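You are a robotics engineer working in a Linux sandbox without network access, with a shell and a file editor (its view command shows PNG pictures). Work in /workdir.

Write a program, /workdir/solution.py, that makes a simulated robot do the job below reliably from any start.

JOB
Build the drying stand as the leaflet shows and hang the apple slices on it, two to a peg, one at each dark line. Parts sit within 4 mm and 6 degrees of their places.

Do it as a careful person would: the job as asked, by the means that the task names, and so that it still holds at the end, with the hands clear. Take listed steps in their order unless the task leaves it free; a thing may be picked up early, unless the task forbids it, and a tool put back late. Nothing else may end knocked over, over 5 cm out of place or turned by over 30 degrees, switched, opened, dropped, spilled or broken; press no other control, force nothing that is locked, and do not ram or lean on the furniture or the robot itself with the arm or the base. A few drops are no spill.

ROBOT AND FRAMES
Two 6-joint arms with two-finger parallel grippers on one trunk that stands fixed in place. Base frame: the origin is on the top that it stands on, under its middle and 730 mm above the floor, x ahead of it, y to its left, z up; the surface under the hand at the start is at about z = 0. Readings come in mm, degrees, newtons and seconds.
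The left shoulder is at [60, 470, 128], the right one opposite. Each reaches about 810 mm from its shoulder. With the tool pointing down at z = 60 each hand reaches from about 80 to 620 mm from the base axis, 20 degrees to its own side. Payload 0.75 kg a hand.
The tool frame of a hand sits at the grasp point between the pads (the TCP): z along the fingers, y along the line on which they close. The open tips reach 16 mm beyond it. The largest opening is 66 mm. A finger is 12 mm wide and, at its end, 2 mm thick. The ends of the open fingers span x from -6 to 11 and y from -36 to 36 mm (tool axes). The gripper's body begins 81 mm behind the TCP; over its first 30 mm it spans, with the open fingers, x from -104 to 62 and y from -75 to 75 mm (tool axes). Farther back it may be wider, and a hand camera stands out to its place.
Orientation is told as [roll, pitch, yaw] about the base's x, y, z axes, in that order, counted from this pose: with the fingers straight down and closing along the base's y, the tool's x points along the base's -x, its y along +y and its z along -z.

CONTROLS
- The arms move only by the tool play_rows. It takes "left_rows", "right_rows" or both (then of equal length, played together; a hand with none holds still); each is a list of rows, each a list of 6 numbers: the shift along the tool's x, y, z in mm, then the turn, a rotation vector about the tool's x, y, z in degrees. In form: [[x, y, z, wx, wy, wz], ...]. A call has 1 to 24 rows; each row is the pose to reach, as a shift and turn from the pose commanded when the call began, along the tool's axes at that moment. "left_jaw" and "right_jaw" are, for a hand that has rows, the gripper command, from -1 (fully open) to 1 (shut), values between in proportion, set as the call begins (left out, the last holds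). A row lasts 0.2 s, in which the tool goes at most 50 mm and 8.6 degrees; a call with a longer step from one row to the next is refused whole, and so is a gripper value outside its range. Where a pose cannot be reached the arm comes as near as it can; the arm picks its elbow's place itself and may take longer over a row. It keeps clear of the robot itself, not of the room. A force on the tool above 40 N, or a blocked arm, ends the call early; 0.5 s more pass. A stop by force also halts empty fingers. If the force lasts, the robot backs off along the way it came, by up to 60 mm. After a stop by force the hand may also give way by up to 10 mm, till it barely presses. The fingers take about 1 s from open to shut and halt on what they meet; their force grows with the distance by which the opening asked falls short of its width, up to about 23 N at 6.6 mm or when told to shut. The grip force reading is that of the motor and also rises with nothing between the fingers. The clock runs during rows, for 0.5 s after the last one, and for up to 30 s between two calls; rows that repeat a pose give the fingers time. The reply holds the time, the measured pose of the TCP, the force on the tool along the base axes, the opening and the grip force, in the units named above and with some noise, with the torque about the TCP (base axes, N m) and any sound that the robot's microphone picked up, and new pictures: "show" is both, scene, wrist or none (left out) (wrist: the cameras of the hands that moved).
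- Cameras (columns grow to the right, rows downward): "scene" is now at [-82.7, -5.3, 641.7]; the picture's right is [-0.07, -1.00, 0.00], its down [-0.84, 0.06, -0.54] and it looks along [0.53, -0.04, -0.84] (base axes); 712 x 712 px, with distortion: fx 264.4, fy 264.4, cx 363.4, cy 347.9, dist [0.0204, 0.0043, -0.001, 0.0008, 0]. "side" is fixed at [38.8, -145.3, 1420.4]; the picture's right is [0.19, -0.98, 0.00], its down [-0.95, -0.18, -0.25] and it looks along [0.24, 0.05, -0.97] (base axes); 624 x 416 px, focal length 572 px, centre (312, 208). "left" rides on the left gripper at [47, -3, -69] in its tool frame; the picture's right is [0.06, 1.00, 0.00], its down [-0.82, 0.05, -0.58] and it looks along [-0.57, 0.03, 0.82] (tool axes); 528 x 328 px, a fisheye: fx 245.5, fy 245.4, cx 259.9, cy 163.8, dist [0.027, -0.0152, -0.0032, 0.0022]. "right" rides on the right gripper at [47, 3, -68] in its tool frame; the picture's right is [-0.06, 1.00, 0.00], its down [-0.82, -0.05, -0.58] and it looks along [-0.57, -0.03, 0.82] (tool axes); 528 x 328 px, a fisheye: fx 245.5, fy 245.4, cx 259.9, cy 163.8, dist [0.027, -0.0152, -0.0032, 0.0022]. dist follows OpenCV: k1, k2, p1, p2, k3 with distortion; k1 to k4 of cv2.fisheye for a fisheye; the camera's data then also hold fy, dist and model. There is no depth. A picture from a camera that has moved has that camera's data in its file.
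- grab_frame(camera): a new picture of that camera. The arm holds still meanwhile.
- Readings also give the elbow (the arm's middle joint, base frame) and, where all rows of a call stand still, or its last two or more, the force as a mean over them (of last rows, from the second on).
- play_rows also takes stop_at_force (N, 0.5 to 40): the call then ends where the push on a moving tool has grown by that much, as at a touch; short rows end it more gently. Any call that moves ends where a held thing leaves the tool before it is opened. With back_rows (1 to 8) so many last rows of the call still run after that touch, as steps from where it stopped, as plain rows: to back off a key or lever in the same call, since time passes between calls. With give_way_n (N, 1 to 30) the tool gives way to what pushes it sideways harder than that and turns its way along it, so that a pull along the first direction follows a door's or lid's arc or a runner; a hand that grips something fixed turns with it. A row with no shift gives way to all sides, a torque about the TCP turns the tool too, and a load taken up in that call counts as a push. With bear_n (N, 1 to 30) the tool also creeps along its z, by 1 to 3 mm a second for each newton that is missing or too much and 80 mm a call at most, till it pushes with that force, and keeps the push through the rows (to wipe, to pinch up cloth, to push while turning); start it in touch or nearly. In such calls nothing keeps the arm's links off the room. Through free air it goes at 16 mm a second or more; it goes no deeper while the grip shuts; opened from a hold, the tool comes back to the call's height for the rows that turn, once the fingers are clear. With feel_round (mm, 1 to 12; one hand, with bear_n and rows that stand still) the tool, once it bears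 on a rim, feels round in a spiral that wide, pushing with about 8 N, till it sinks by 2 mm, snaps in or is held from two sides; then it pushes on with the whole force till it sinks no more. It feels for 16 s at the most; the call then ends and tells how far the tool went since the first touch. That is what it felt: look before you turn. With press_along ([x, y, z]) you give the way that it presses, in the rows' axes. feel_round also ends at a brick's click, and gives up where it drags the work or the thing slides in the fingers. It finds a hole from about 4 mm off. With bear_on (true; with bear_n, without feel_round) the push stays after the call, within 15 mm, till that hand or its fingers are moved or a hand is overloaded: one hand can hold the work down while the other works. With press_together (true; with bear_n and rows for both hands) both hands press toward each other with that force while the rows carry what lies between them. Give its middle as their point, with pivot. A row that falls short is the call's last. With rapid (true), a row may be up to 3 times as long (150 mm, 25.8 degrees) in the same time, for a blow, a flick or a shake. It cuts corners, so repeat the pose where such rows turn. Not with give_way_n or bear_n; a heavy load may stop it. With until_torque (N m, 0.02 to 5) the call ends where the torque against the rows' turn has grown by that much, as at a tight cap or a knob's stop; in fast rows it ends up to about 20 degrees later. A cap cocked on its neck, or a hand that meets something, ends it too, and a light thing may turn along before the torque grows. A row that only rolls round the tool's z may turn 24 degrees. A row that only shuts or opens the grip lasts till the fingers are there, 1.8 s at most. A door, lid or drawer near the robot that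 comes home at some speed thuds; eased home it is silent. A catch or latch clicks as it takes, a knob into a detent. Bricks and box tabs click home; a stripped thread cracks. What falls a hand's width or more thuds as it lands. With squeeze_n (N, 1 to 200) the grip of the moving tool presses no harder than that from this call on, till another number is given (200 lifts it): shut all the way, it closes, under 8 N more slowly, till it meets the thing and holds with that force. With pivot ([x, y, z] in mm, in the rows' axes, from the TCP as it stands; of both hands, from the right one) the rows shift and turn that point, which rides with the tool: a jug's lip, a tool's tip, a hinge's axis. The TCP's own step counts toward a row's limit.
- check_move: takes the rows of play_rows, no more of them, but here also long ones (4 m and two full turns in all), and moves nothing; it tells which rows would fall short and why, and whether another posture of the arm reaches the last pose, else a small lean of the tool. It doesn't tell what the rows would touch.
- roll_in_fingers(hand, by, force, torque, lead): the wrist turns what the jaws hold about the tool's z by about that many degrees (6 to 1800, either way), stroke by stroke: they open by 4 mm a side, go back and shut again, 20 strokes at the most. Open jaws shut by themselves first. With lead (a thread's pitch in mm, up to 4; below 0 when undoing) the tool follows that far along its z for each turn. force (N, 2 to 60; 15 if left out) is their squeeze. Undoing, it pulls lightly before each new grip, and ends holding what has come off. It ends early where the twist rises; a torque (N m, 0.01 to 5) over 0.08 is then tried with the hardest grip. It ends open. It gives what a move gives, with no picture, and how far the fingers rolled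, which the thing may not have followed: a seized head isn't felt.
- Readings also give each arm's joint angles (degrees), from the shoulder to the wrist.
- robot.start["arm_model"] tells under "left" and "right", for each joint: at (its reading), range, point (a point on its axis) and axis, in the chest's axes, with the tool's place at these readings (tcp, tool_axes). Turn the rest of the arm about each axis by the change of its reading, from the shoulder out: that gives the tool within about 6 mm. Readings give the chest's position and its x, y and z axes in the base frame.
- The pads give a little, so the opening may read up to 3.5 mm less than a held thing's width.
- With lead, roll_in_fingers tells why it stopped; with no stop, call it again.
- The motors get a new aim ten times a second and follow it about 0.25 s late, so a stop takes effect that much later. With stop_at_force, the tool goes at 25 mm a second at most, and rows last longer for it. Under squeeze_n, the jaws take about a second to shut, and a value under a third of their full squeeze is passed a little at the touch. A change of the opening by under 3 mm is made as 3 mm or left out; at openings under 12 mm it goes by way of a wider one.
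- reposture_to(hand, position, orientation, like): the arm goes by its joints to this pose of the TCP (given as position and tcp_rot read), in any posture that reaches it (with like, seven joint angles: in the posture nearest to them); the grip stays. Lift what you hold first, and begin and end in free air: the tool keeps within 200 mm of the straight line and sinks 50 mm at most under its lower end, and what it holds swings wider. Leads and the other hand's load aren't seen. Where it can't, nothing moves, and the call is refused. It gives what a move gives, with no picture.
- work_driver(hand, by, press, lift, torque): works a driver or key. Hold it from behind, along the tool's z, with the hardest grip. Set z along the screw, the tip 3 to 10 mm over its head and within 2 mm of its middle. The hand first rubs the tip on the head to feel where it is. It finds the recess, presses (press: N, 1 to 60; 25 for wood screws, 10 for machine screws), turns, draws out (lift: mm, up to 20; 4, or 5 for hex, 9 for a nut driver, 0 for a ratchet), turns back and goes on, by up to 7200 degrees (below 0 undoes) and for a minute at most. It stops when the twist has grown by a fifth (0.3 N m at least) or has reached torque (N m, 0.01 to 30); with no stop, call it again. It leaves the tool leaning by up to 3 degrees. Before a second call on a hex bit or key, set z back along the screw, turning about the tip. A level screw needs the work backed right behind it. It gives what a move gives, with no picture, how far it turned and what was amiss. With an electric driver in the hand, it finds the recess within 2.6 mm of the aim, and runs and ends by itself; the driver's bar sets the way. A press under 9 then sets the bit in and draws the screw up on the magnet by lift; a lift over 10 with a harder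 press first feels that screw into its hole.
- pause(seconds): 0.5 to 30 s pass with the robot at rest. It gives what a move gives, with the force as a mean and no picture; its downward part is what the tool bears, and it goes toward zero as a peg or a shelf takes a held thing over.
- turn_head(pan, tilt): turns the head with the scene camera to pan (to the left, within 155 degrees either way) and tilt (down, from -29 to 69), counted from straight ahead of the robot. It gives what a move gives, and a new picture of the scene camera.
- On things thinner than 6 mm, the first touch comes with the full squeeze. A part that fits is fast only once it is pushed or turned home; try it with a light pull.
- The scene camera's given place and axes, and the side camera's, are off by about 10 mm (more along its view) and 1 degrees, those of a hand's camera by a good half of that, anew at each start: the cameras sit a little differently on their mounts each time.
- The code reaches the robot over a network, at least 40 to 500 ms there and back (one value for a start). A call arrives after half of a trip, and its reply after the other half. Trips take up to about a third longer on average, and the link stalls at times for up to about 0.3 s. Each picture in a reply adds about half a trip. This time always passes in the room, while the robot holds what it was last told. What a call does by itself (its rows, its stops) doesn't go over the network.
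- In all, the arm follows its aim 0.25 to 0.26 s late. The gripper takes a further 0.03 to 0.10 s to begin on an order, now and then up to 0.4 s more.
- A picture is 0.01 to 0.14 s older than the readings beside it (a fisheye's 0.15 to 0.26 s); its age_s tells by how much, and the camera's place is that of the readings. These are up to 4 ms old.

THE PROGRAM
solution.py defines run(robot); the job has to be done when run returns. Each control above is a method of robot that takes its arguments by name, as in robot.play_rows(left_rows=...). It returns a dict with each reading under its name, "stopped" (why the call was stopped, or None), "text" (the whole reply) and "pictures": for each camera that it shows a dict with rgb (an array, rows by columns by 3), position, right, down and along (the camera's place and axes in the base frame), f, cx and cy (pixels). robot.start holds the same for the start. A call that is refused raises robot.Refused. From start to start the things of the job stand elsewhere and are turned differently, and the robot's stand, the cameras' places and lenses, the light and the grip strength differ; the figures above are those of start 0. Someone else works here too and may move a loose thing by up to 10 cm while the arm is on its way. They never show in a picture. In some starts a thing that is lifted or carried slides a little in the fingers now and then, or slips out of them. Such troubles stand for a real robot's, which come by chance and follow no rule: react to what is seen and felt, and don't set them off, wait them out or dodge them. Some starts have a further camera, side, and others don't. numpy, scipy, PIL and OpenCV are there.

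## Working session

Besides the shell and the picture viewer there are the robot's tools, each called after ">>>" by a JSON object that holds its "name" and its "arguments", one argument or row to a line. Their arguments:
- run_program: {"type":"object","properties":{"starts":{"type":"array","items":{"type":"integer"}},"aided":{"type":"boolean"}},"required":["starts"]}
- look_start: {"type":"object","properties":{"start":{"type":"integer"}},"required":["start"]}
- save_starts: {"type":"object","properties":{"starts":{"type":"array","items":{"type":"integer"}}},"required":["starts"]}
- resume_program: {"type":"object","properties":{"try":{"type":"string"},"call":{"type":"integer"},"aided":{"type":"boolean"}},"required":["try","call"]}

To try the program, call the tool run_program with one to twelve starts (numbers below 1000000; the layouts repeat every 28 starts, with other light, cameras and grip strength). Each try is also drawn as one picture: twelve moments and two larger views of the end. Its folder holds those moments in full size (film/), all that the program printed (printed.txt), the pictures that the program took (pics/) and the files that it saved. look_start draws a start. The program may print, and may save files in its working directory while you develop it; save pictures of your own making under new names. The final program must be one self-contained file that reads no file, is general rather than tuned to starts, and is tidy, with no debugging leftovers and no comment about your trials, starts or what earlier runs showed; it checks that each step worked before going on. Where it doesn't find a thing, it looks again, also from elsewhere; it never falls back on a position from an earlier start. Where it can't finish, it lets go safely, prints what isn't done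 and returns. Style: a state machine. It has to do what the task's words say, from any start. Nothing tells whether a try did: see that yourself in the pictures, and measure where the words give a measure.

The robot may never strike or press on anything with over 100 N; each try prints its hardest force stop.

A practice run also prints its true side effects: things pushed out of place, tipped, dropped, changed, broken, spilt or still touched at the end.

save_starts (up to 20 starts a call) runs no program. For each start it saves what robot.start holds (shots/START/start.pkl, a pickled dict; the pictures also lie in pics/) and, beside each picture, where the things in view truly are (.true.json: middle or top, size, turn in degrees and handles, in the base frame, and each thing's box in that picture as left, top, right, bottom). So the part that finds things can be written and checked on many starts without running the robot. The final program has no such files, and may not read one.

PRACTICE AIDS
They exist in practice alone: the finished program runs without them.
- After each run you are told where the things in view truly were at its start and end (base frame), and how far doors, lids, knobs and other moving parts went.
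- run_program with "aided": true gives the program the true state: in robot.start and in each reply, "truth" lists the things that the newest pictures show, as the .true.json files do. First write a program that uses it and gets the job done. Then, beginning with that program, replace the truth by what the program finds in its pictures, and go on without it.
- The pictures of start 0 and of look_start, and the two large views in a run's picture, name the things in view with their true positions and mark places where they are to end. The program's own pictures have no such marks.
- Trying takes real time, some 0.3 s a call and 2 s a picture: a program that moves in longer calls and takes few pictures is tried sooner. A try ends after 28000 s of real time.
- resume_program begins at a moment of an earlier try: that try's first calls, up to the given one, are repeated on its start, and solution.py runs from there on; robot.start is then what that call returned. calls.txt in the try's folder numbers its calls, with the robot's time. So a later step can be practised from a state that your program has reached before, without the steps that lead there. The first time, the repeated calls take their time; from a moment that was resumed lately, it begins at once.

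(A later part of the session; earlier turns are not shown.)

```bash
cd /workdir; cat src/i_job.py
```

```text
from h_grips import *

# ---------------------------------------------------------------- the job

PARKED = {hand: shift(290, SHOULDER[hand][Y], 320) @ TOOL_DOWN for hand in HANDS}
SQUEEZE = {"mast": 200, "bar": 200, "peg": 200, "slice": 5}
FOUND_YAWS = {"foot": (0, 180), "rack": (0, 90), "rest": (0, 180), "bar": (0,), "mast": range(0, 180, 30)}
STORED = {"rest": {f"peg{i}": shift(x, 55.4, 27.4) for i, x in enumerate(REST_SLOTS)},
          "rack": {f"slice{i}": shift(x, y, 37.9) for i, (x, y) in enumerate(RACK_SLOTS)}}
STORED_PLAY = {"rest": spread((1.5, 3, 0.3), (0.2, 0.01, 1.2)), "rack": spread((1, 1, 0.3), (2, 0.01, 1))}
SEATED_PLAY = {"mast": spread((0.3, 0.3, 1), (0.7, 0.7, 0.8)), "bar": spread((0.4, 0.3, 0.5), (0.8, 1, 1)),
               "peg": spread((0.2, 1, 0.2), (1.3, 0.01, 1.3)), "slice": spread((0.7, 2, 0.4), (2, 0.01, 2))}
TIPS = {"mast": (0, 0, 0), "bar": (0, 0, -15), "peg": (0, TENON, 0), "slice": (0, 0, 0)}
GRIP_PLAY = spread((1.5, 0.4, 1.5), (1.5, 3, 1.5))
HOME = 1.2
SURE, MOST_TROUBLES, MOST_MISSES = 0.75, 5, 8


def lying_doubt(seat, shifts, degrees):
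    """The covariance, in its own frame, of a thing that lies flat and may be shifted and turned so much."""
    into = adjoint(frame(seat[:3, :3].T))
    return into @ spread((shifts, shifts, 0.1), (0.05, 0.05, degrees)) @ into.T


class State(enum.Enum):
    (PREPARE, SURVEY, TOUR, CHOOSE, PICK, DECIDE, HAND_OVER, BRING, LINE_UP, PUSH, RELEASE, INSPECT, RECOVER, GIVE_UP,
     DONE) = range(15)


class Job:
    """The state machine; each state is the method of its name and returns the next state."""

    def __init__(self, robot):
        self.world = World()
        self.body = Body(robot, self.world)
        self.filled = {"ground": "foot"}
        self.state, self.troubles, self.misses = State.PREPARE, [], 0
        self.goal = self.part = self.plan = self.hand = self.grip = self.copy = None

    def step(self):
        try:
            self.state = getattr(self, self.state.name.lower())()
        except (Trouble, self.body.robot.Refused) as trouble:
            print(trouble)
            self.troubles.append(trouble)
            self.state = (State.DONE if self.state is State.GIVE_UP
                          else State.RECOVER if len(self.troubles) < MOST_TROUBLES else State.GIVE_UP)

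    @property
    def place(self):
        return PLACES[self.goal]

    @property
    def base(self):
        return self.filled[self.place.on]

    def root(self, name):
        return name if self.world.parent[name] in (None, *HANDS) else self.root(self.world.parent[name])

    def unsettle(self, name, share=1):
        """Allows for a thing's having moved: within its play, or a little in the fingers or on the table."""
        world = self.world
        if world.parent[name] in HANDS:
            into = adjoint(inverse(world.seat[name]))
            doubt = into @ GRIP_PLAY @ into.T
        elif world.parent[name] is None:
            doubt = lying_doubt(world.seat[name], 2, 0.7 + 100 / SHAPES[kind_of(name)].size)
        else:
            doubt = SEATED_PLAY[kind_of(name)]
        world.loosen(name, doubt * share ** 2)

    def shake(self, name, share=1):
        for member in self.world.family(self.root(name)):
            self.unsettle(member, share)

    def look(self, hand, *names):
        """Matches these things, each with all that is joined to it, in a new picture of the hand's camera."""
        world, camera = self.world, hand + " camera"
        picture, support = self.body.picture(camera), {}
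        for name in names:
            start, best = world.state(), (-1, None, {})
            for share in (0, 1, 3):
                world.restore(start)
                self.shake(name, share)
                found = world.match(camera, picture, world.family(self.root(name)))
                best = max(best, (found.get(name, 0) - 0.03 * share, world.state(), found), key=lambda entry: entry[0])
                if best[0] > SURE:
                    break
            world.restore(best[1])
            support.update(best[2])
        return support

    def expect(self, hand, *names):
        support = self.look(hand, *names)
        for name in names:
            if support.get(name, 0) < IN_PLACE:
                raise Trouble(f"the {name} is not where it should be")

    def park(self, hand):
        if gap(self.world.pose(hand), PARKED[hand])[0] > 40:
            self.body.travel(hand, PARKED[hand])

    def prepare(self):
        world, body, start = self.world, self.body, self.body.reply
        for hand in HANDS:
            picture = Picture(start["pictures"][hand])
            world.put(hand + " camera", hand, inverse(read_tool(start, hand)) @ picture.pose, CAMERA_MOUNT)
            world.match(hand + " camera", picture, [hand])
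        for hand in HANDS:
            body.anchor(hand, solve(hand, shift(*world.pose(hand)[:2, 3], PARKED[hand][Z, 3]) @ TOOL_DOWN))
            body.slide(hand, PARKED[hand], 40)
        body.robot.turn_head(pan=0, tilt=63)
        world.put("scene", "head", np.eye(4), HEAD_MOUNT)
        return State.SURVEY

    def survey(self):
        world, picture = self.world, self.body.picture("scene")
        astray = [name for name in FOUND_YAWS if name not in world.seat or world.parent[name] is None
                  and world.match("scene", picture, world.family(name)).get(name, 1) < IN_PLACE]
        search = Search(picture, world.pose("scene"))
        outline = search.table_outline()
        search.keep_to(outline)
        if "leaflet" not in world.seat:
            world.wall = np.sort(outline[:, X])[2:].mean()
            world.put("leaflet", None, search.leaflet(), spread(1, 1))
        for name in world.things():
            if self.root(name) not in astray:
                search.blank(SHAPES[kind_of(name)], world.pose(name))
        for name in astray:
            shape, new = SHAPES[name], name not in world.seat
            _, seat = search.find(shape, shift(z=-shape.bounds[0, Z]))[0]
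            doubt = lying_doubt(seat, 20, 12 if name == "mast" else 3)
            world.put(name, None, seat, doubt)
            for child, child_seat in STORED.get(name, {}).items() if new else ():
                world.put(child, name, child_seat, STORED_PLAY[name])
            world.choose("scene", picture, name, None, [seat @ turn(Z, yaw * DEG) for yaw in FOUND_YAWS[name]], doubt)
            search.eye = world.pose("scene")
            for member in world.family(name):
                search.blank(SHAPES[kind_of(member)], world.pose(member))
        return State.CHOOSE if self.goal else State.TOUR

    def tour(self):
        world, body = self.world, self.body
        for hand, sights in (("left", ("rest", "foot", "rest")), ("right", ("rack", "foot", "bar", "foot"))):
            for number, name in enumerate(sights):
                point = world.pose(name)[:3, 3] + 20 * UP
                side = unit(SHOULDER[hand] - point) * (0.6, 0.6, 0) + UP + turn(Z, 2.0 * number)[:3, 0] * 0.5
                tool = plan_view(world, hand, point, 230 if number else 320, side)
                if tool is not None:
                    body.travel(hand, tool)
                    picture = body.picture(hand + " camera")
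                    if not number:
                        seat = world.seat[name]
                        world.choose(hand + " camera", picture, name, None,
                                     [seat @ turn(Z, yaw * DEG) for yaw in FOUND_YAWS[name]], lying_doubt(seat, 8, 2))
                    for other in dict.fromkeys((name, *FOUND_YAWS)):
                        if number or other != name:
                            world.match(hand + " camera", picture, world.family(other))
                    picture.hidden[:] = 0
                    world.match(hand + " camera", picture, [hand])
            self.park(hand)
        return State.CHOOSE

    def choose(self):
        world = self.world
        if self.hand:
            return State.DECIDE
        open_places = [goal for goal in PLACES if goal not in self.filled]
        if not open_places:
            return State.INSPECT
        step = min(PLACES[goal].step for goal in open_places)

        def remoteness(pose):
            return np.linalg.norm(pose[:3, 3] - SHOULDER["right"])

        self.goal = max((goal for goal in open_places if PLACES[goal].step == step),
                        key=lambda goal: remoteness(world.pose(self.filled[PLACES[goal].on]) @ PLACES[goal].seat))
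        parts = [name for name in world.things() if kind_of(name) == self.place.kind and name not in self.filled.values()]
        if not parts:
            raise Trouble(f"no {self.place.kind} is left")
        self.part = min(parts, key=lambda name: remoteness(world.pose(name)))
        self.plan, self.misses = plan_picking(world, self.part, self.place, world.pose(self.base)), 0
        if np.isinf(self.plan.cost):
            raise Trouble(f"no hand can bring the {self.part} to the {self.goal}")
        return State.PICK

    def take(self, hand, grip, copy):
        """Comes up to the part, looking on the way, and shuts the fingers on it."""
        world, body, name = self.world, self.body, self.part
        hold = SYMMETRIES[kind_of(name)][copy] @ grip.pose
        body.grip(hand, grip.opening)
        body.travel(hand, world.pose(name) @ hold @ shift(z=-60))
        self.expect(hand, name)
        body.slide(hand, world.pose(name) @ hold @ shift(z=-25))
        self.expect(hand, name)
        body.slide(hand, world.pose(name) @ hold @ shift(z=-8))
        body.settle(hand, world.pose(name) @ hold, within=(1.5, 1, 1.5))
        body.relax(hand)
        body.grip(hand, 0, SQUEEZE[kind_of(name)])
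        body.grip(hand, 0, SQUEEZE[kind_of(name)])
        if not -4 < world.opening[hand] - grip.width < 2:
            raise Trouble(f"the fingers missed the {name}")
        self.shake(name, 0.5)
        world.put(name, hand, inverse(grip.pose), np.zeros((6, 6)))
        self.unsettle(name)
        self.hand, self.grip = hand, grip

    def pick(self):
        self.park(OTHER[self.plan.hand])
        self.take(*self.plan[1:])
        self.body.slide(self.hand, shift(z=45) @ self.world.pose(self.hand))
        self.expect(self.hand, self.part)
        return State.DECIDE

    def decide(self):
        world = self.world
        self.grip = self.grip._replace(pose=inverse(world.seat[self.part]))
        self.plan = plan_putting(world, self.hand, self.part, self.grip, self.place, world.pose(self.base))
        if np.isinf(self.plan.cost):
            raise Trouble(f"no hand can bring the {self.part} to the {self.goal}")
        return State.BRING if self.plan.hand == self.hand else State.HAND_OVER

    def hand_over(self):
        world, body, giver, held = self.world, self.body, self.hand, self.grip
        meeting = plan_meeting(world, giver, self.part, held, self.plan.grip)
        if meeting is None:
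            raise Trouble(f"the hands find no place to pass the {self.part} on")
        body.travel(giver, meeting[0])
        body.relax(giver)
        self.unsettle(self.part, 0.5)
        self.expect(giver, self.part)
        self.take(self.plan.hand, self.plan.grip, meeting[1])
        body.grip(giver, held.opening)
        body.slide(giver, world.pose(giver) @ shift(z=-60))
        self.park(giver)
        self.expect(self.hand, self.part)
        return State.DECIDE

    def aim(self, out):
        """The tool pose that holds the part so far out from its seat; a slice is held clear of its peg."""
        place = self.place
        return (self.world.pose(self.base) @ shift(*(place.out * out + UP * HANG * (place.kind == "slice"))) @ place.seat
                @ self.copy @ inverse(self.world.seat[self.part]))

    def remaining(self):
        """How far the part still is from its seat, along the way in."""
        return ((inverse(self.world.pose(self.base)) @ self.world.pose(self.part)) - self.place.seat)[:3, 3] @ self.place.out

    def offset(self):
        return untwist(inverse(self.world.pose(self.base) @ self.place.seat) @ self.world.pose(self.part) @ inverse(self.copy) @ shift(*TIPS[self.place.kind])) / np.repeat([1, DEG], 3) - np.r_[TIPS[self.place.kind], 0, 0, 0]

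    def settle(self, out):
        tip = self.world.seat[self.part] @ inverse(self.copy) @ shift(*TIPS[self.place.kind])
        self.body.settle(self.hand, self.aim(out), tip, (1.3 if self.place.kind == "slice" else 0.6) + abs(self.place.out))

    def bring(self):
        self.copy = SYMMETRIES[self.place.kind][self.plan.copy]
        self.body.travel(self.hand, self.aim(self.place.depth + STAND_OFF))
        self.unsettle(self.part)
        self.expect(self.hand, self.base, self.part)
        return State.LINE_UP

    def line_up(self):
        self.body.slide(self.hand, self.aim(self.place.depth + 7))
        for out in (4, 3):
            self.unsettle(self.part, 0.2)
            self.expect(self.hand, self.base, self.part)
            self.settle(self.place.depth + out)
        return State.PUSH

    def gauge(self):
        """Looks how far out the part still is after it has touched its place."""
        self.shake(self.base)
        self.unsettle(self.part, 0.3)
        self.expect(self.hand, self.base, self.part)
        print("    ", self.offset().round(1), self.body.reply[self.hand + "_wrist_force"])
        return self.remaining()

    def wiggle(self, tool):
        """Circles the pushed part about the way in, and twists a peg, to free it from the rim."""
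        world, seat = self.world, self.world.seat[self.part] @ inverse(self.copy)
        across, postures = np.cross(self.place.out, (1, 0, 0)), []
        for phase in np.linspace(0, 4 * np.pi, 25):
            size = min(phase, 4 * np.pi - phase, 2) / 2
            sway = (shift(*1.5 * size * (np.cos(phase) * across + (np.sin(phase), 0, 0)))
                    @ turn(Y, 10 * DEG * np.sin(phase / 2) * (self.place.kind == "peg")))
            postures.append(world.joints_for(self.hand, tool @ seat @ sway @ inverse(seat)))
        self.body.follow(self.hand, postures, 12 if self.place.kind == "peg" else 2, False)

    def push(self):
        body, hand, place = self.body, self.hand, self.place
        before = self.remaining()
        print("push", self.offset().round(1))
        if place.kind == "slice":
            body.slide(hand, self.aim(6), 8)
            self.gauge()
            self.settle(0)
            return State.RELEASE
        goal = max(before - (19 if place.kind == "peg" else 13), -3)
        tool = self.aim(goal)
        body.slide(hand, tool, 4, False)
        after = self.gauge()
        if after > max(goal + 4, HOME):
            self.wiggle(tool)
            after = self.gauge()
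        if after < HOME:
            return State.RELEASE
        if after < min(before - 1, place.depth - 5):
            return State.PUSH
        if after < 8:
            return State.RELEASE
        self.misses += 1
        body.slide(hand, self.aim(place.depth + 14), 8, False)
        if self.misses > MOST_MISSES:
            raise Trouble(f"the {self.part} doesn't go into the {self.goal}")
        self.gauge()
        return State.LINE_UP

    def release(self):
        world, body, hand, place = self.world, self.body, self.hand, self.place
        if place.kind == "slice":
            body.slide(hand, shift(z=-HANG) @ self.aim(0), 4)
        body.relax(hand)
        body.grip(hand, self.grip.opening)
        world.put(self.part, self.base, place.seat, SEATED_PLAY[place.kind])
        self.hand = None
        self.shake(self.base)
        body.slide(hand, world.pose(hand) @ shift(z=-60))
        self.expect(hand, self.part)
        print("seated", (untwist(inverse(place.seat) @ world.seat[self.part]) / np.repeat([1, DEG], 3)).round(1))
        self.filled[self.goal] = self.part
        return State.CHOOSE

    def inspect(self):
        for hand in HANDS:
            self.park(hand)
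        return State.DONE

    def recover(self):
        world, body = self.world, self.body
        if self.hand and world.opening[self.hand] < self.grip.width - 4:
            world.forget(self.part)
            self.hand = None
        for hand in sorted(HANDS, key=lambda hand: hand == self.hand):
            body.relax(hand)
            if hand != self.hand:
                body.grip(hand, max(world.opening[hand], 20) + 4)
                if Space(world, hand, world.opening[hand]).clearance(solve(hand, world.pose(hand))) < TRAVEL_MARGIN:
                    body.slide(hand, world.pose(hand) @ shift(z=-50))
            self.park(hand)
        return State.SURVEY

    def give_up(self):
        print("Not done:", ", ".join(goal for goal in PLACES if goal not in self.filled))
        return State.DONE
```

```bash
cd /workdir; cat src/a_geometry.py src/b_shapes.py
```

```text
"""Builds the apple drying stand and hangs the slices on it.

Lengths are in mm, angles in radians unless named otherwise, poses are 4x4 matrices.
The cameras match edge models of the parts; a Kalman filter turns the matches into the poses
of the parts and the errors of the arms and cameras; a state machine plans and makes the moves.
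"""
import collections
import enum
import functools
import itertools

import cv2
import numpy as np
from scipy.sparse.csgraph import dijkstra
from scipy.spatial import cKDTree
from scipy.spatial.transform import Rotation

# ---------------------------------------------------------------- geometry

X, Y, Z = 0, 1, 2
DEG = np.pi / 180
RANDOM = np.random.default_rng(1)


def frame(rotation=np.eye(3), position=(0, 0, 0)):
    rotation, position = np.asarray(rotation, float), np.asarray(position, float)
    pose = np.zeros(np.broadcast_shapes(rotation.shape[:-2], position.shape[:-1]) + (4, 4))
    pose[..., :3, :3], pose[..., :3, 3], pose[..., 3, 3] = rotation, position, 1
    return pose


def shift(x=0, y=0, z=0):
    return frame(position=np.stack(np.broadcast_arrays(x, y, z), -1))


def turn(axis, angle):
    pose = np.zeros(np.shape(angle) + (4, 4)) + np.eye(4)
    a, b = (axis + 1) % 3, (axis + 2) % 3
    pose[..., a, a] = pose[..., b, b] = np.cos(angle)
    pose[..., b, a], pose[..., a, b] = np.sin(angle), -np.sin(angle)
    return pose


def inverse(pose):
    back = np.swapaxes(pose[..., :3, :3], -1, -2)
    return frame(back, -(back @ pose[..., :3, 3:])[..., 0])


def carry(pose, points):
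    """The points of a frame, told in the frame that its pose is given in."""
    return np.asarray(points, float) @ np.swapaxes(pose[..., :3, :3], -1, -2) + pose[..., None, :3, 3]


def twist(step):
    """The pose of a shift and a rotation vector."""
    return frame(Rotation.from_rotvec(step[3:]).as_matrix(), step[:3])


def untwist(pose):
    return np.r_[pose[:3, 3], Rotation.from_matrix(pose[:3, :3]).as_rotvec()]


def adjoint(pose):
    """Takes a small twist from the pose's own frame to the outer one."""
    rotation, matrix = pose[:3, :3], np.zeros((6, 6))
    matrix[:3, :3] = matrix[3:, 3:] = rotation
    matrix[:3, 3:] = np.cross(pose[:3, 3], rotation.T).T
    return matrix


def spread(shifts, degrees):
    """The covariance of a twist with these standard deviations."""
    return np.diag(np.r_[np.ones(3) * shifts, np.ones(3) * degrees * DEG] ** 2)


def gap(a, b):
    """The distance and the angle in degrees between two poses."""
    step = untwist(inverse(a) @ b)
    return np.linalg.norm(step[:3]), np.linalg.norm(step[3:]) / DEG


def between(a, b, step=8, degrees=3):
    """Evenly spaced poses on the straight way from a (left out) to b."""
    whole = untwist(inverse(a) @ b)
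    distance, angle = gap(a, b)
    count = int(max(1, np.ceil(distance / step), np.ceil(angle / degrees)))
    return np.array([a @ twist(whole * (i + 1) / count) for i in range(count)])


def unit(vectors):
    return vectors / (np.linalg.norm(vectors, axis=-1, keepdims=True) + 1e-12)


# ---------------------------------------------------------------- arm kinematics

HANDS = ("right", "left")
OTHER = {"right": "left", "left": "right"}
SHOULDER = {"right": np.array([60, -470, 128.0]), "left": np.array([60, 470, 128.0])}
MIRROR = {"right": np.ones(6), "left": np.array([-1, 1, 1, -1, 1, -1.0])}
UPPER_ARM, ELBOW_OFFSET, FOREARM, HAND_LENGTH = 300, 59.55, 300, 199.8
JOINT_AXES = (Z, Y, Y, X, Y, X)
JOINT_SEATS = (shift(), shift(), shift(ELBOW_OFFSET, 0, UPPER_ARM) @ turn(Y, -np.pi / 2),
               shift(FOREARM), shift(), shift())
TOOL_SEAT = shift(HAND_LENGTH) @ turn(Y, np.pi / 2)
LOWEST = np.array([-150, -95, 24, -170, 12, -170]) * DEG
HIGHEST = np.array([150, 66, 160, 170, 120, 170]) * DEG
TOOL_DOWN = turn(Y, np.pi)


def links(hand, joints):
    """The frames of the six joints and, last, of the tool."""
    pose, frames = shift(*SHOULDER[hand]), []
    for index, (seat, axis) in enumerate(zip(JOINT_SEATS, JOINT_AXES)):
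        pose = pose @ seat @ turn(axis, joints[..., index])
        frames.append(pose)
    return frames + [pose @ TOOL_SEAT]


def forward(hand, joints):
    return links(hand, joints)[-1]


def jacobian(hand, joints):
    """The tool's twist, in its own frame, for a turn of each joint."""
    *frames, tool = links(hand, joints)
    back = inverse(tool)
    return np.stack([adjoint(back @ f)[:, 3 + axis] for f, axis in zip(frames, JOINT_AXES)], 1)


def solve(hand, tool):
    """The joint angles for tool poses, with the elbow up and the wrist bent down."""
    wrist = tool[..., :3, 3] - HAND_LENGTH * tool[..., :3, 2] - SHOULDER[hand]
    upper, lean = np.hypot(UPPER_ARM, ELBOW_OFFSET), np.arctan2(ELBOW_OFFSET, UPPER_ARM)
    cosine = np.clip(((wrist ** 2).sum(-1) - upper ** 2 - FOREARM ** 2) / (2 * upper * FOREARM), -1, 1)
    bend, waist = np.arccos(cosine), np.arctan2(wrist[..., 1], wrist[..., 0])
    lift = (np.arctan2(np.hypot(wrist[..., 0], wrist[..., 1]), wrist[..., 2]) - lean
            - np.arctan2(FOREARM * np.sin(bend), upper + FOREARM * cosine))
    rest = inverse(turn(Z, waist) @ turn(Y, lift + bend + lean - np.pi / 2)) @ tool @ inverse(TOOL_SEAT)
    return np.stack([waist, lift, bend + lean, np.arctan2(rest[..., 1, 0], -rest[..., 2, 0]),
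                     np.arccos(np.clip(rest[..., 0, 0], -1, 1)),
                     np.arctan2(rest[..., 0, 1], rest[..., 0, 2])], -1)


def leeway(joints):
    """Degrees to the nearest limit of the joints' working ranges; below zero where out of reach."""
    return np.minimum(joints - LOWEST, HIGHEST - joints).min(-1) / DEG


def sag(hand, joints):
    """How far the arm's weight turns each joint off its command."""
    *frames, tool = links(hand, joints)
    elbow, wrist = frames[2][:3, 3], frames[3][:3, 3]
    weights = ((2, 8.0, 0.3 * SHOULDER[hand] + 0.7 * elbow), (3, 7.4, (elbow + wrist) / 2),
               (6, 8.8, carry(tool, [(-10, 0, -110)])[0]))
    torque = np.zeros(6)
    for bearers, weight, middle in weights:
        for j in range(bearers):
            torque[j] += frames[j][:3, JOINT_AXES[j]] @ np.cross(middle - frames[j][:3, 3], (0, 0, -weight))
    return torque / 1000 * np.array([0, 0.135, 0.165, 0.6, 0.3, 0]) * DEG
from a_geometry import *

# ---------------------------------------------------------------- the shapes of the things

TABLE, WOOD, SHADE, BROWN, FLESH, PEEL, BLUE, WHITE, BLACK = range(9)
# For each colour: log(red / green), log(blue / green), and 0.4 log(brightness / the table's).
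TINTS = np.array([(-0.27, -0.02, 0), (0.21, -0.44, 0.2), (0.25, -0.45, -0.2), (0.5, -0.68, 0), (0.03, -0.33, 0.16),
                  (0.7, -0.4, 0), (-0.5, 0.65, -0.25), (0, 0, 0.36), (0, 0, -0.36)], np.float32)

BOARD_TOP, SOCKET_TOP, SOCKET_Y = 25, 58, 55
MAST_HEIGHT, FORK_FLOOR = 145, 115
HOLES = (-125, -45, 45, 125)
PEG_RADIUS, PEG_LENGTH, TENON, DARK_LINES = 5.5, 112, 22, (36, 82)
SLICE_RADIUS, CORE_RADIUS, SLICE_HALF = 31.2, 11.3, 4
REST_SLOTS = (-63, -21, 21, 63)
RACK_SLOTS = tuple(itertools.product((-40, 40), (-66, -22, 22, 66)))


class Shape:
    """A thing's solids, and points along the edges that a picture may show of them.

    A point with a radius stands for a rounded edge or a rod, whose outline depends on the view.
    A point with an inward direction borders a patch of its own colour; one with an outward direction
    shows from that side only. Rods and rings lie along y.
    """

    def __init__(self, colour):
        self.colour = colour
        self.boxes, self.rods, self.pieces = [], [], []
        self.edge(np.zeros((0, 3)), 0)

    def box(self, x, y, z):
        self.boxes.append(np.array([sorted(x), sorted(y), sorted(z)], float).T)

    def edge(self, points, along, colour=None, inward=0, radius=0, slope=0, outward=0):
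        ones, threes = np.ones(len(points), int), np.ones((len(points), 3))
        self.pieces.append((points, along * threes, (colour or self.colour) * ones, inward * threes,
                            radius * ones, slope * ones, outward * threes, len(self.pieces) * ones))

    def line(self, a, b, **details):
        a, b = np.array(a, float), np.array(b, float)
        length = np.linalg.norm(b - a)
        steps = np.linspace(1.5, length - 1.5, max(1, int(length / 1.5) - 1))
        self.edge(a + steps[:, None] * unit(b - a), unit(b - a), **details)

    def rectangle(self, x, y, z, hollow=False):
        corners = np.array([(x[0], y[0], z), (x[1], y[0], z), (x[1], y[1], z), (x[0], y[1], z)])
        for a, b in zip(corners, np.roll(corners, 1, 0)):
            self.line(a, b, **(dict(colour=SHADE, inward=unit(corners.mean(0) - (a + b) / 2)) if hollow else {}))

    def posts(self, x, y, z):
        for at in itertools.product(x, y):
            self.line((*at, z[0]), (*at, z[1]))

    def rounded_box(self, x, y, z, radius):
        self.box(*[(low + 0.3 * radius, high - 0.3 * radius) for low, high in (x, y, z)])
        low, high = np.array([x, y, z], float).T + [[radius], [-radius]]
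        for axis, signs in itertools.product(range(3), itertools.product((-1, 1), repeat=2)):
            outward = np.insert(signs, axis, 0)
            self.line(np.where(outward > 0, high, low), np.where(outward < 0, low, high),
                      radius=radius, outward=outward)

    def ring(self, middle, radius, hollow=False, **details):
        angles = np.linspace(0, 2 * np.pi, max(20, int(radius * 5)), endpoint=False)
        spokes = np.c_[np.cos(angles), 0 * angles, np.sin(angles)]
        self.edge(middle + radius * spokes, np.cross(spokes, (0, 1, 0)),
                  **(dict(colour=SHADE, inward=-spokes) if hollow else details))

    def band(self, y, half, radius, colour):
        for side in (-1, 1):
            self.ring((0, y + side * half, 0), radius, colour=colour, inward=(0, -side, 0))

    def flanks(self, y, radii, colour=None):
        share = np.linspace(0, 1, max(3, int((y[1] - y[0]) / 1.5) + 1))[1:-1]
        points = np.outer(y[0] + share * (y[1] - y[0]), (0, 1, 0))
        for side in (1, -1):
            self.edge(points, (0, 1, 0), colour, radius=side * (radii[0] + share * (radii[1] - radii[0])),
                      slope=(radii[1] - radii[0]) / (y[1] - y[0]))

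    def finish(self):
        (self.points, self.along, self.colours, self.inward, self.radius, self.slope, self.outward,
         self.piece) = [np.concatenate(column) for column in zip(*self.pieces)]
        self.boxes = np.array(self.boxes).reshape(-1, 2, 3)
        rods = [[(-r, y0, -r), (r, y1, r)] for y0, y1, r, _ in self.rods]
        self.hull = np.concatenate([self.boxes, np.array(rods, float).reshape(-1, 2, 3)])
        spots = np.r_[self.hull.reshape(-1, 3), self.points]
        self.bounds = np.array([spots.min(0), spots.max(0)])
        self.middle, self.size = self.bounds.mean(0), np.linalg.norm(np.ptp(self.bounds, axis=0)) / 2
        return self

    def distance(self, points):
        """How far points lie outside the solids; below zero inside."""
        points = points[..., None, :]
        beyond = [np.maximum(self.boxes[:, 0] - points, points - self.boxes[:, 1])]
        for y0, y1, radius, core in self.rods:
            spoke = np.hypot(points[..., X], points[..., Z])
            beyond.append(np.stack([np.maximum(spoke - radius, core - spoke if core else -radius),
                                    np.maximum(y0 - points[..., Y], points[..., Y] - y1), 0 * spoke - radius], -1))
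        beyond = np.concatenate(beyond, -2)
        return (np.linalg.norm(np.maximum(beyond, 0), axis=-1) + np.minimum(beyond.max(-1), 0)).min(-1)

    def filling(self, count):
        """Points spread at random through the solids."""
        points = RANDOM.uniform(*self.bounds, (30 * count, 3))
        return points[self.distance(points) < 0][:count]

    def outline(self, eye):
        """The edge points and their directions as seen from the eye, and which of them apply."""
        points, along = self.points.copy(), self.along.copy()
        valid = ~self.outward.any(1) | ((unit(eye - points) * self.outward).sum(1) > 0.2)
        curved = self.radius != 0
        radius, slope, outward = self.radius[curved], self.slope[curved], self.outward[curved]
        sight = eye - points[curved]
        ahead = (sight * along[curved]).sum(1)
        sight -= ahead[:, None] * along[curved]
        cosine = (abs(radius) + slope * ahead) / (np.linalg.norm(sight, axis=1) + 1e-9)
        side = np.cross(along[curved], unit(sight))
        side *= np.sign(np.where(outward.any(1), (side * outward).sum(1), radius))[:, None]
        normal = unit(sight) * cosine[:, None] + side * np.sqrt(np.maximum(1 - cosine ** 2, 0))[:, None]
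        valid[curved] = (abs(cosine) < 1) & (normal * outward >= 0).all(1)
        points[curved] += abs(radius)[:, None] * normal
        along[curved] += slope[:, None] * normal
        return points, along, valid

    def cast(self, eye, rays, shrink=0):
        """How far each ray from the eye goes till it meets a solid."""
        rays = np.where(abs(rays) < 1e-9, 1e-9, rays)
        a = (self.boxes[:, 0] + shrink - eye) / rays[:, None]
        b = (self.boxes[:, 1] - shrink - eye) / rays[:, None]
        enter, leave = np.minimum(a, b).max(2), np.maximum(a, b).min(2)
        depth = np.where((enter < leave) & (enter > 0), enter, np.inf).min(1, initial=np.inf)
        square = rays[:, X] ** 2 + rays[:, Z] ** 2
        nearest = -(eye[X] * rays[:, X] + eye[Z] * rays[:, Z]) / square
        miss = eye[X] ** 2 + eye[Z] ** 2 - nearest ** 2 * square
        for y0, y1, radius, core in self.rods:
            a, b = (y0 + shrink - eye[Y]) / rays[:, Y], (y1 - shrink - eye[Y]) / rays[:, Y]
            half = np.sqrt(np.maximum((radius - shrink) ** 2 - miss, 0) / square)
            enter = np.maximum(np.minimum(a, b), nearest - half)
            leave = np.minimum(np.maximum(a, b), nearest + half)
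            if core:
                half = np.sqrt(np.maximum((core + shrink) ** 2 - miss, 0) / square)
                enter = np.where(abs(enter - nearest) < half, nearest + half, enter)
            depth = np.minimum(depth, np.where((enter < leave) & (enter > 0), enter, np.inf))
        return depth


def foot_shape():
    """The origin is under the board's middle; the pegs will point to -y."""
    shape = Shape(WOOD)
    shape.rounded_box((-160, 160), (-85, 85), (0, BOARD_TOP), 5.6)
    x, y, z = (-22.4, 22.4), (SOCKET_Y - 28.4, SOCKET_Y + 28.4), (BOARD_TOP, SOCKET_TOP)
    for side in (-1, 1):
        for chamfer in (0, 1.8):
            height = (BOARD_TOP, SOCKET_TOP - 2 + chamfer / 0.9)
            shape.box((side * (12.4 + chamfer), side * 22.4), y, height)
            shape.box(x, (SOCKET_Y + side * (18.4 + chamfer), SOCKET_Y + side * 28.4), height)
    shape.rectangle(x, y, SOCKET_TOP)
    shape.posts(x, y, z)
    shape.rectangle((-14.2, 14.2), (SOCKET_Y - 20.2, SOCKET_Y + 20.2), SOCKET_TOP)
    shape.rectangle((-12.4, 12.4), (SOCKET_Y - 18.4, SOCKET_Y + 18.4), SOCKET_TOP - 2, hollow=True)
    return shape.finish()


def mast_shape():
    """The origin is under the mast; the fork is open along x."""
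    shape, x, y, chamfer = Shape(WOOD), (-12, 12), (-18, 18), MAST_HEIGHT - 3
    shape.box(x, y, (0, FORK_FLOOR))
    shape.rectangle(x, y, 0)
    shape.posts(x, y, (0, chamfer))
    shape.posts(x, (-7.4, 7.4), (FORK_FLOOR, chamfer))
    for side in (-1, 1):
        shape.box(x, (side * 7.4, side * 18), (FORK_FLOOR - 1, chamfer))
        shape.box((-10.9, 10.9), (side * 8.8, side * 18), (FORK_FLOOR - 1, MAST_HEIGHT))
        shape.rectangle((-10.9, 10.9), (side * 8.8, side * 18), MAST_HEIGHT)
        shape.line((side * 12, -7.4, FORK_FLOOR), (side * 12, 7.4, FORK_FLOOR))
    return shape.finish()


def bar_shape():
    """The origin is in the middle of the waist; the holes run along y."""
    shape, y, z = Shape(WOOD), (-12, 12), (-15, 15)
    shape.box((-14, 14), (-7, 7), z)
    for side in (-1, 1):
        shape.box((side * 12.5, side * 150), y, z)
        shape.posts((side * 12.5, side * 150), y, z)
        for height in z:
            shape.line((-12.5, side * 7, height), (12.5, side * 7, height))
            shape.line((side * 150, -12, height), (side * 150, 12, height))
            for face in (-1, 1):
                shape.line((side * 12.5, face * 12, height), (side * 150, face * 12, height))
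                shape.line((side * 12.5, face * 7, height), (side * 12.5, face * 12, height))
        for x in HOLES:
            shape.ring((x, side * 12, 0), 4.1, hollow=True)
    return shape.finish()


def peg_shape():
    """The origin is in the shoulder; the tenon points to +y."""
    shape = Shape(WOOD)
    shape.rods = [(5 - PEG_LENGTH, 0, PEG_RADIUS, 0), (-PEG_LENGTH, 0, 3, 0), (-1, TENON - 3, 4, 0), (0, TENON, 2, 0)]
    shape.flanks((-PEG_LENGTH, 5 - PEG_LENGTH), (3, PEG_RADIUS))
    shape.flanks((5 - PEG_LENGTH, 0), (PEG_RADIUS, PEG_RADIUS))
    shape.flanks((0, TENON - 3), (4, 4))
    shape.flanks((TENON - 3, TENON), (4, 2))
    for y, radius in ((-PEG_LENGTH, 3), (0, PEG_RADIUS), (TENON, 2)):
        shape.ring((0, y, 0), radius)
    for line in DARK_LINES:
        shape.band(-line, 0.9, PEG_RADIUS, SHADE)
    return shape.finish()


def slice_shape():
    shape = Shape(FLESH)
    shape.rods = [(-SLICE_HALF, SLICE_HALF, SLICE_RADIUS, CORE_RADIUS)]
    shape.flanks((-SLICE_HALF, SLICE_HALF), (SLICE_RADIUS, SLICE_RADIUS), PEEL)
    shape.band(0, 2.75, SLICE_RADIUS, PEEL)
    for side in (-1, 1):
        for radius in (SLICE_RADIUS, CORE_RADIUS):
            shape.ring((0, side * SLICE_HALF, 0), radius, outward=(0, side, 0))
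    return shape.finish()


def rest_shape():
    """The pegs lie along y."""
    shape = Shape(BROWN)
    shape.rounded_box((-85, 85), (-50, 50), (0, 7.7), 2)
    ends = [-85] + [x + side * 7.3 for x in REST_SLOTS for side in (-1, 1)] + [85]
    for rail in ((-44.5, -34.4), (34.4, 44.5)):
        shape.box((-85, 85), rail, (0, 21))
        for tooth in zip(ends[::2], ends[1::2]):
            shape.box(tooth, rail, (16, 28))
            shape.rectangle(tooth, rail, 28)
    return shape.finish()


def rack_shape():
    """The slices face along y."""
    shape = Shape(BLUE)
    shape.rounded_box((-80, 80), (-85, 85), (0, 7), 1.5)
    for x, y in RACK_SLOTS:
        for side in (-1, 1):
            shape.box((x - 32.5, x + 32.5), (y + side * 5, y + side * 8), (0, 24))
    return shape.finish()


def leaflet_shape():
    """A tent whose ridge runs along x."""
    shape = Shape(WHITE)
    for level in range(10):
        half = 96.5 * (1 - level / 10)
        shape.box((-210, 210), (-half, half), (26.5 * level, 26.5 * (level + 1)))
    shape.rectangle((-210, 210), (-96.5, 96.5), 0)
    for x, y in itertools.product((-210, 210), (-96.5, 96.5)):
        shape.line((x, y, 0), (x, 0, 265))
    return shape.finish()


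SHAPES = {"foot": foot_shape(), "mast": mast_shape(), "bar": bar_shape(), "peg": peg_shape(),
          "slice": slice_shape(), "rest": rest_shape(), "rack": rack_shape(), "leaflet": leaflet_shape()}

# Each edge of a finger: its two ends, and the way from it into the finger.
FINGER_EDGES = np.array([
    [(-2.3, 0.3, 12.2), (-20.7, 5.45, -38.8), (0, 1, 0)], [(14.5, 15.2, -13.3), (8.85, 3.1, 14.8), (-1, 0, 0)],
    [(6.9, 4.8, -25.3), (10.0, 6.5, -41.9), (1, 0, 0)], [(10.5, 6.55, -43.4), (15.8, 7.2, -49.1), (1, 0, 1)],
    [(12.2, 7.8, -55.9), (5.8, 7.6, -56.0), (0, 0, -1)]])
FINGER_HIDES = np.array([
    [(-30, 8, -65), (-5, 0, 14), (5.5, -0.3, 17), (8.5, 2.2, 17), (20, 27, -40), (20, 70, -55), (-30, 70, -75)],
    [(-30, 8, -65), (21, 6, -42), (24, 6, -45), (24, 27, -45), (24, 70, -55), (0, 70, -75), (-30, 70, -75)]])


def on_finger(points, side, opening):
    """Points of a finger, told from its inner face, in the tool's frame."""
    return (np.asarray(points, float) + (0, opening / 2, 0)) * (1, side, 1)


def open_fingers_shape(opening):
    shape = Shape(TABLE)
    for side, (a, b, inward) in itertools.product((-1, 1), FINGER_EDGES):
        shape.line(*on_finger((a, b), side, opening), colour=BLACK, inward=inward * (1, side, 1))
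    return shape.finish()


def finger_section(depth):
    """The span in x and in y of a finger, so far behind its tip."""
    return (-5 - 0.3 * depth, 7 + 0.2 * depth), (0.1 * depth, 2 + 0.43 * depth)


@functools.lru_cache(None)
def gripper_shape(opening):
    shape, depths = Shape(BLACK), (0, 6, 14, 24, 36, 52, 72, 90)
    for side, (near, far) in itertools.product((-1, 1), zip(depths, depths[1:])):
        x, y = finger_section(min(far, 72))
        shape.box((x[0], x[1] + 12 * (far == 72)), side * (opening / 2 + np.array([0.1 * near, y[1]])), (16 - near, 16 - far))
    shape.box((-33, 33), (-78, 78), (-104, -72))
    shape.box((-115, 66), (-24, 24), (-145, -92))
    shape.box((33, 66), (-16, 16), (-95, -62))
    shape.box((-40, 40), (-40, 40), (-235, -100))
    return shape.finish()


def block_shape(*boxes):
    shape = Shape(BLACK)
    for box in boxes:
        shape.box(*box)
    return shape.finish()


UPPER_ARM_SHAPE = block_shape(((-35, 35), (-45, 45), (0, 340)), ((0, 95), (-45, 45), (250, 345)))
FOREARM_SHAPE = block_shape(((-40, 320), (-38, 38), (-38, 38)))
TRUNK_SHAPE = block_shape(((-60, 35), (-40, 40), (0, 200)), ((-130, 10), (-45, 45), (200, 560)),
                          *[((-140, 150), (y - 100, y + 100), (0, 25)) for y in (-470, 470)],
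                          *[((-10, 130), (y - 70, y + 70), (0, 170)) for y in (-470, 470)])


def kind_of(name):
    return name.rstrip("0123456789")
```

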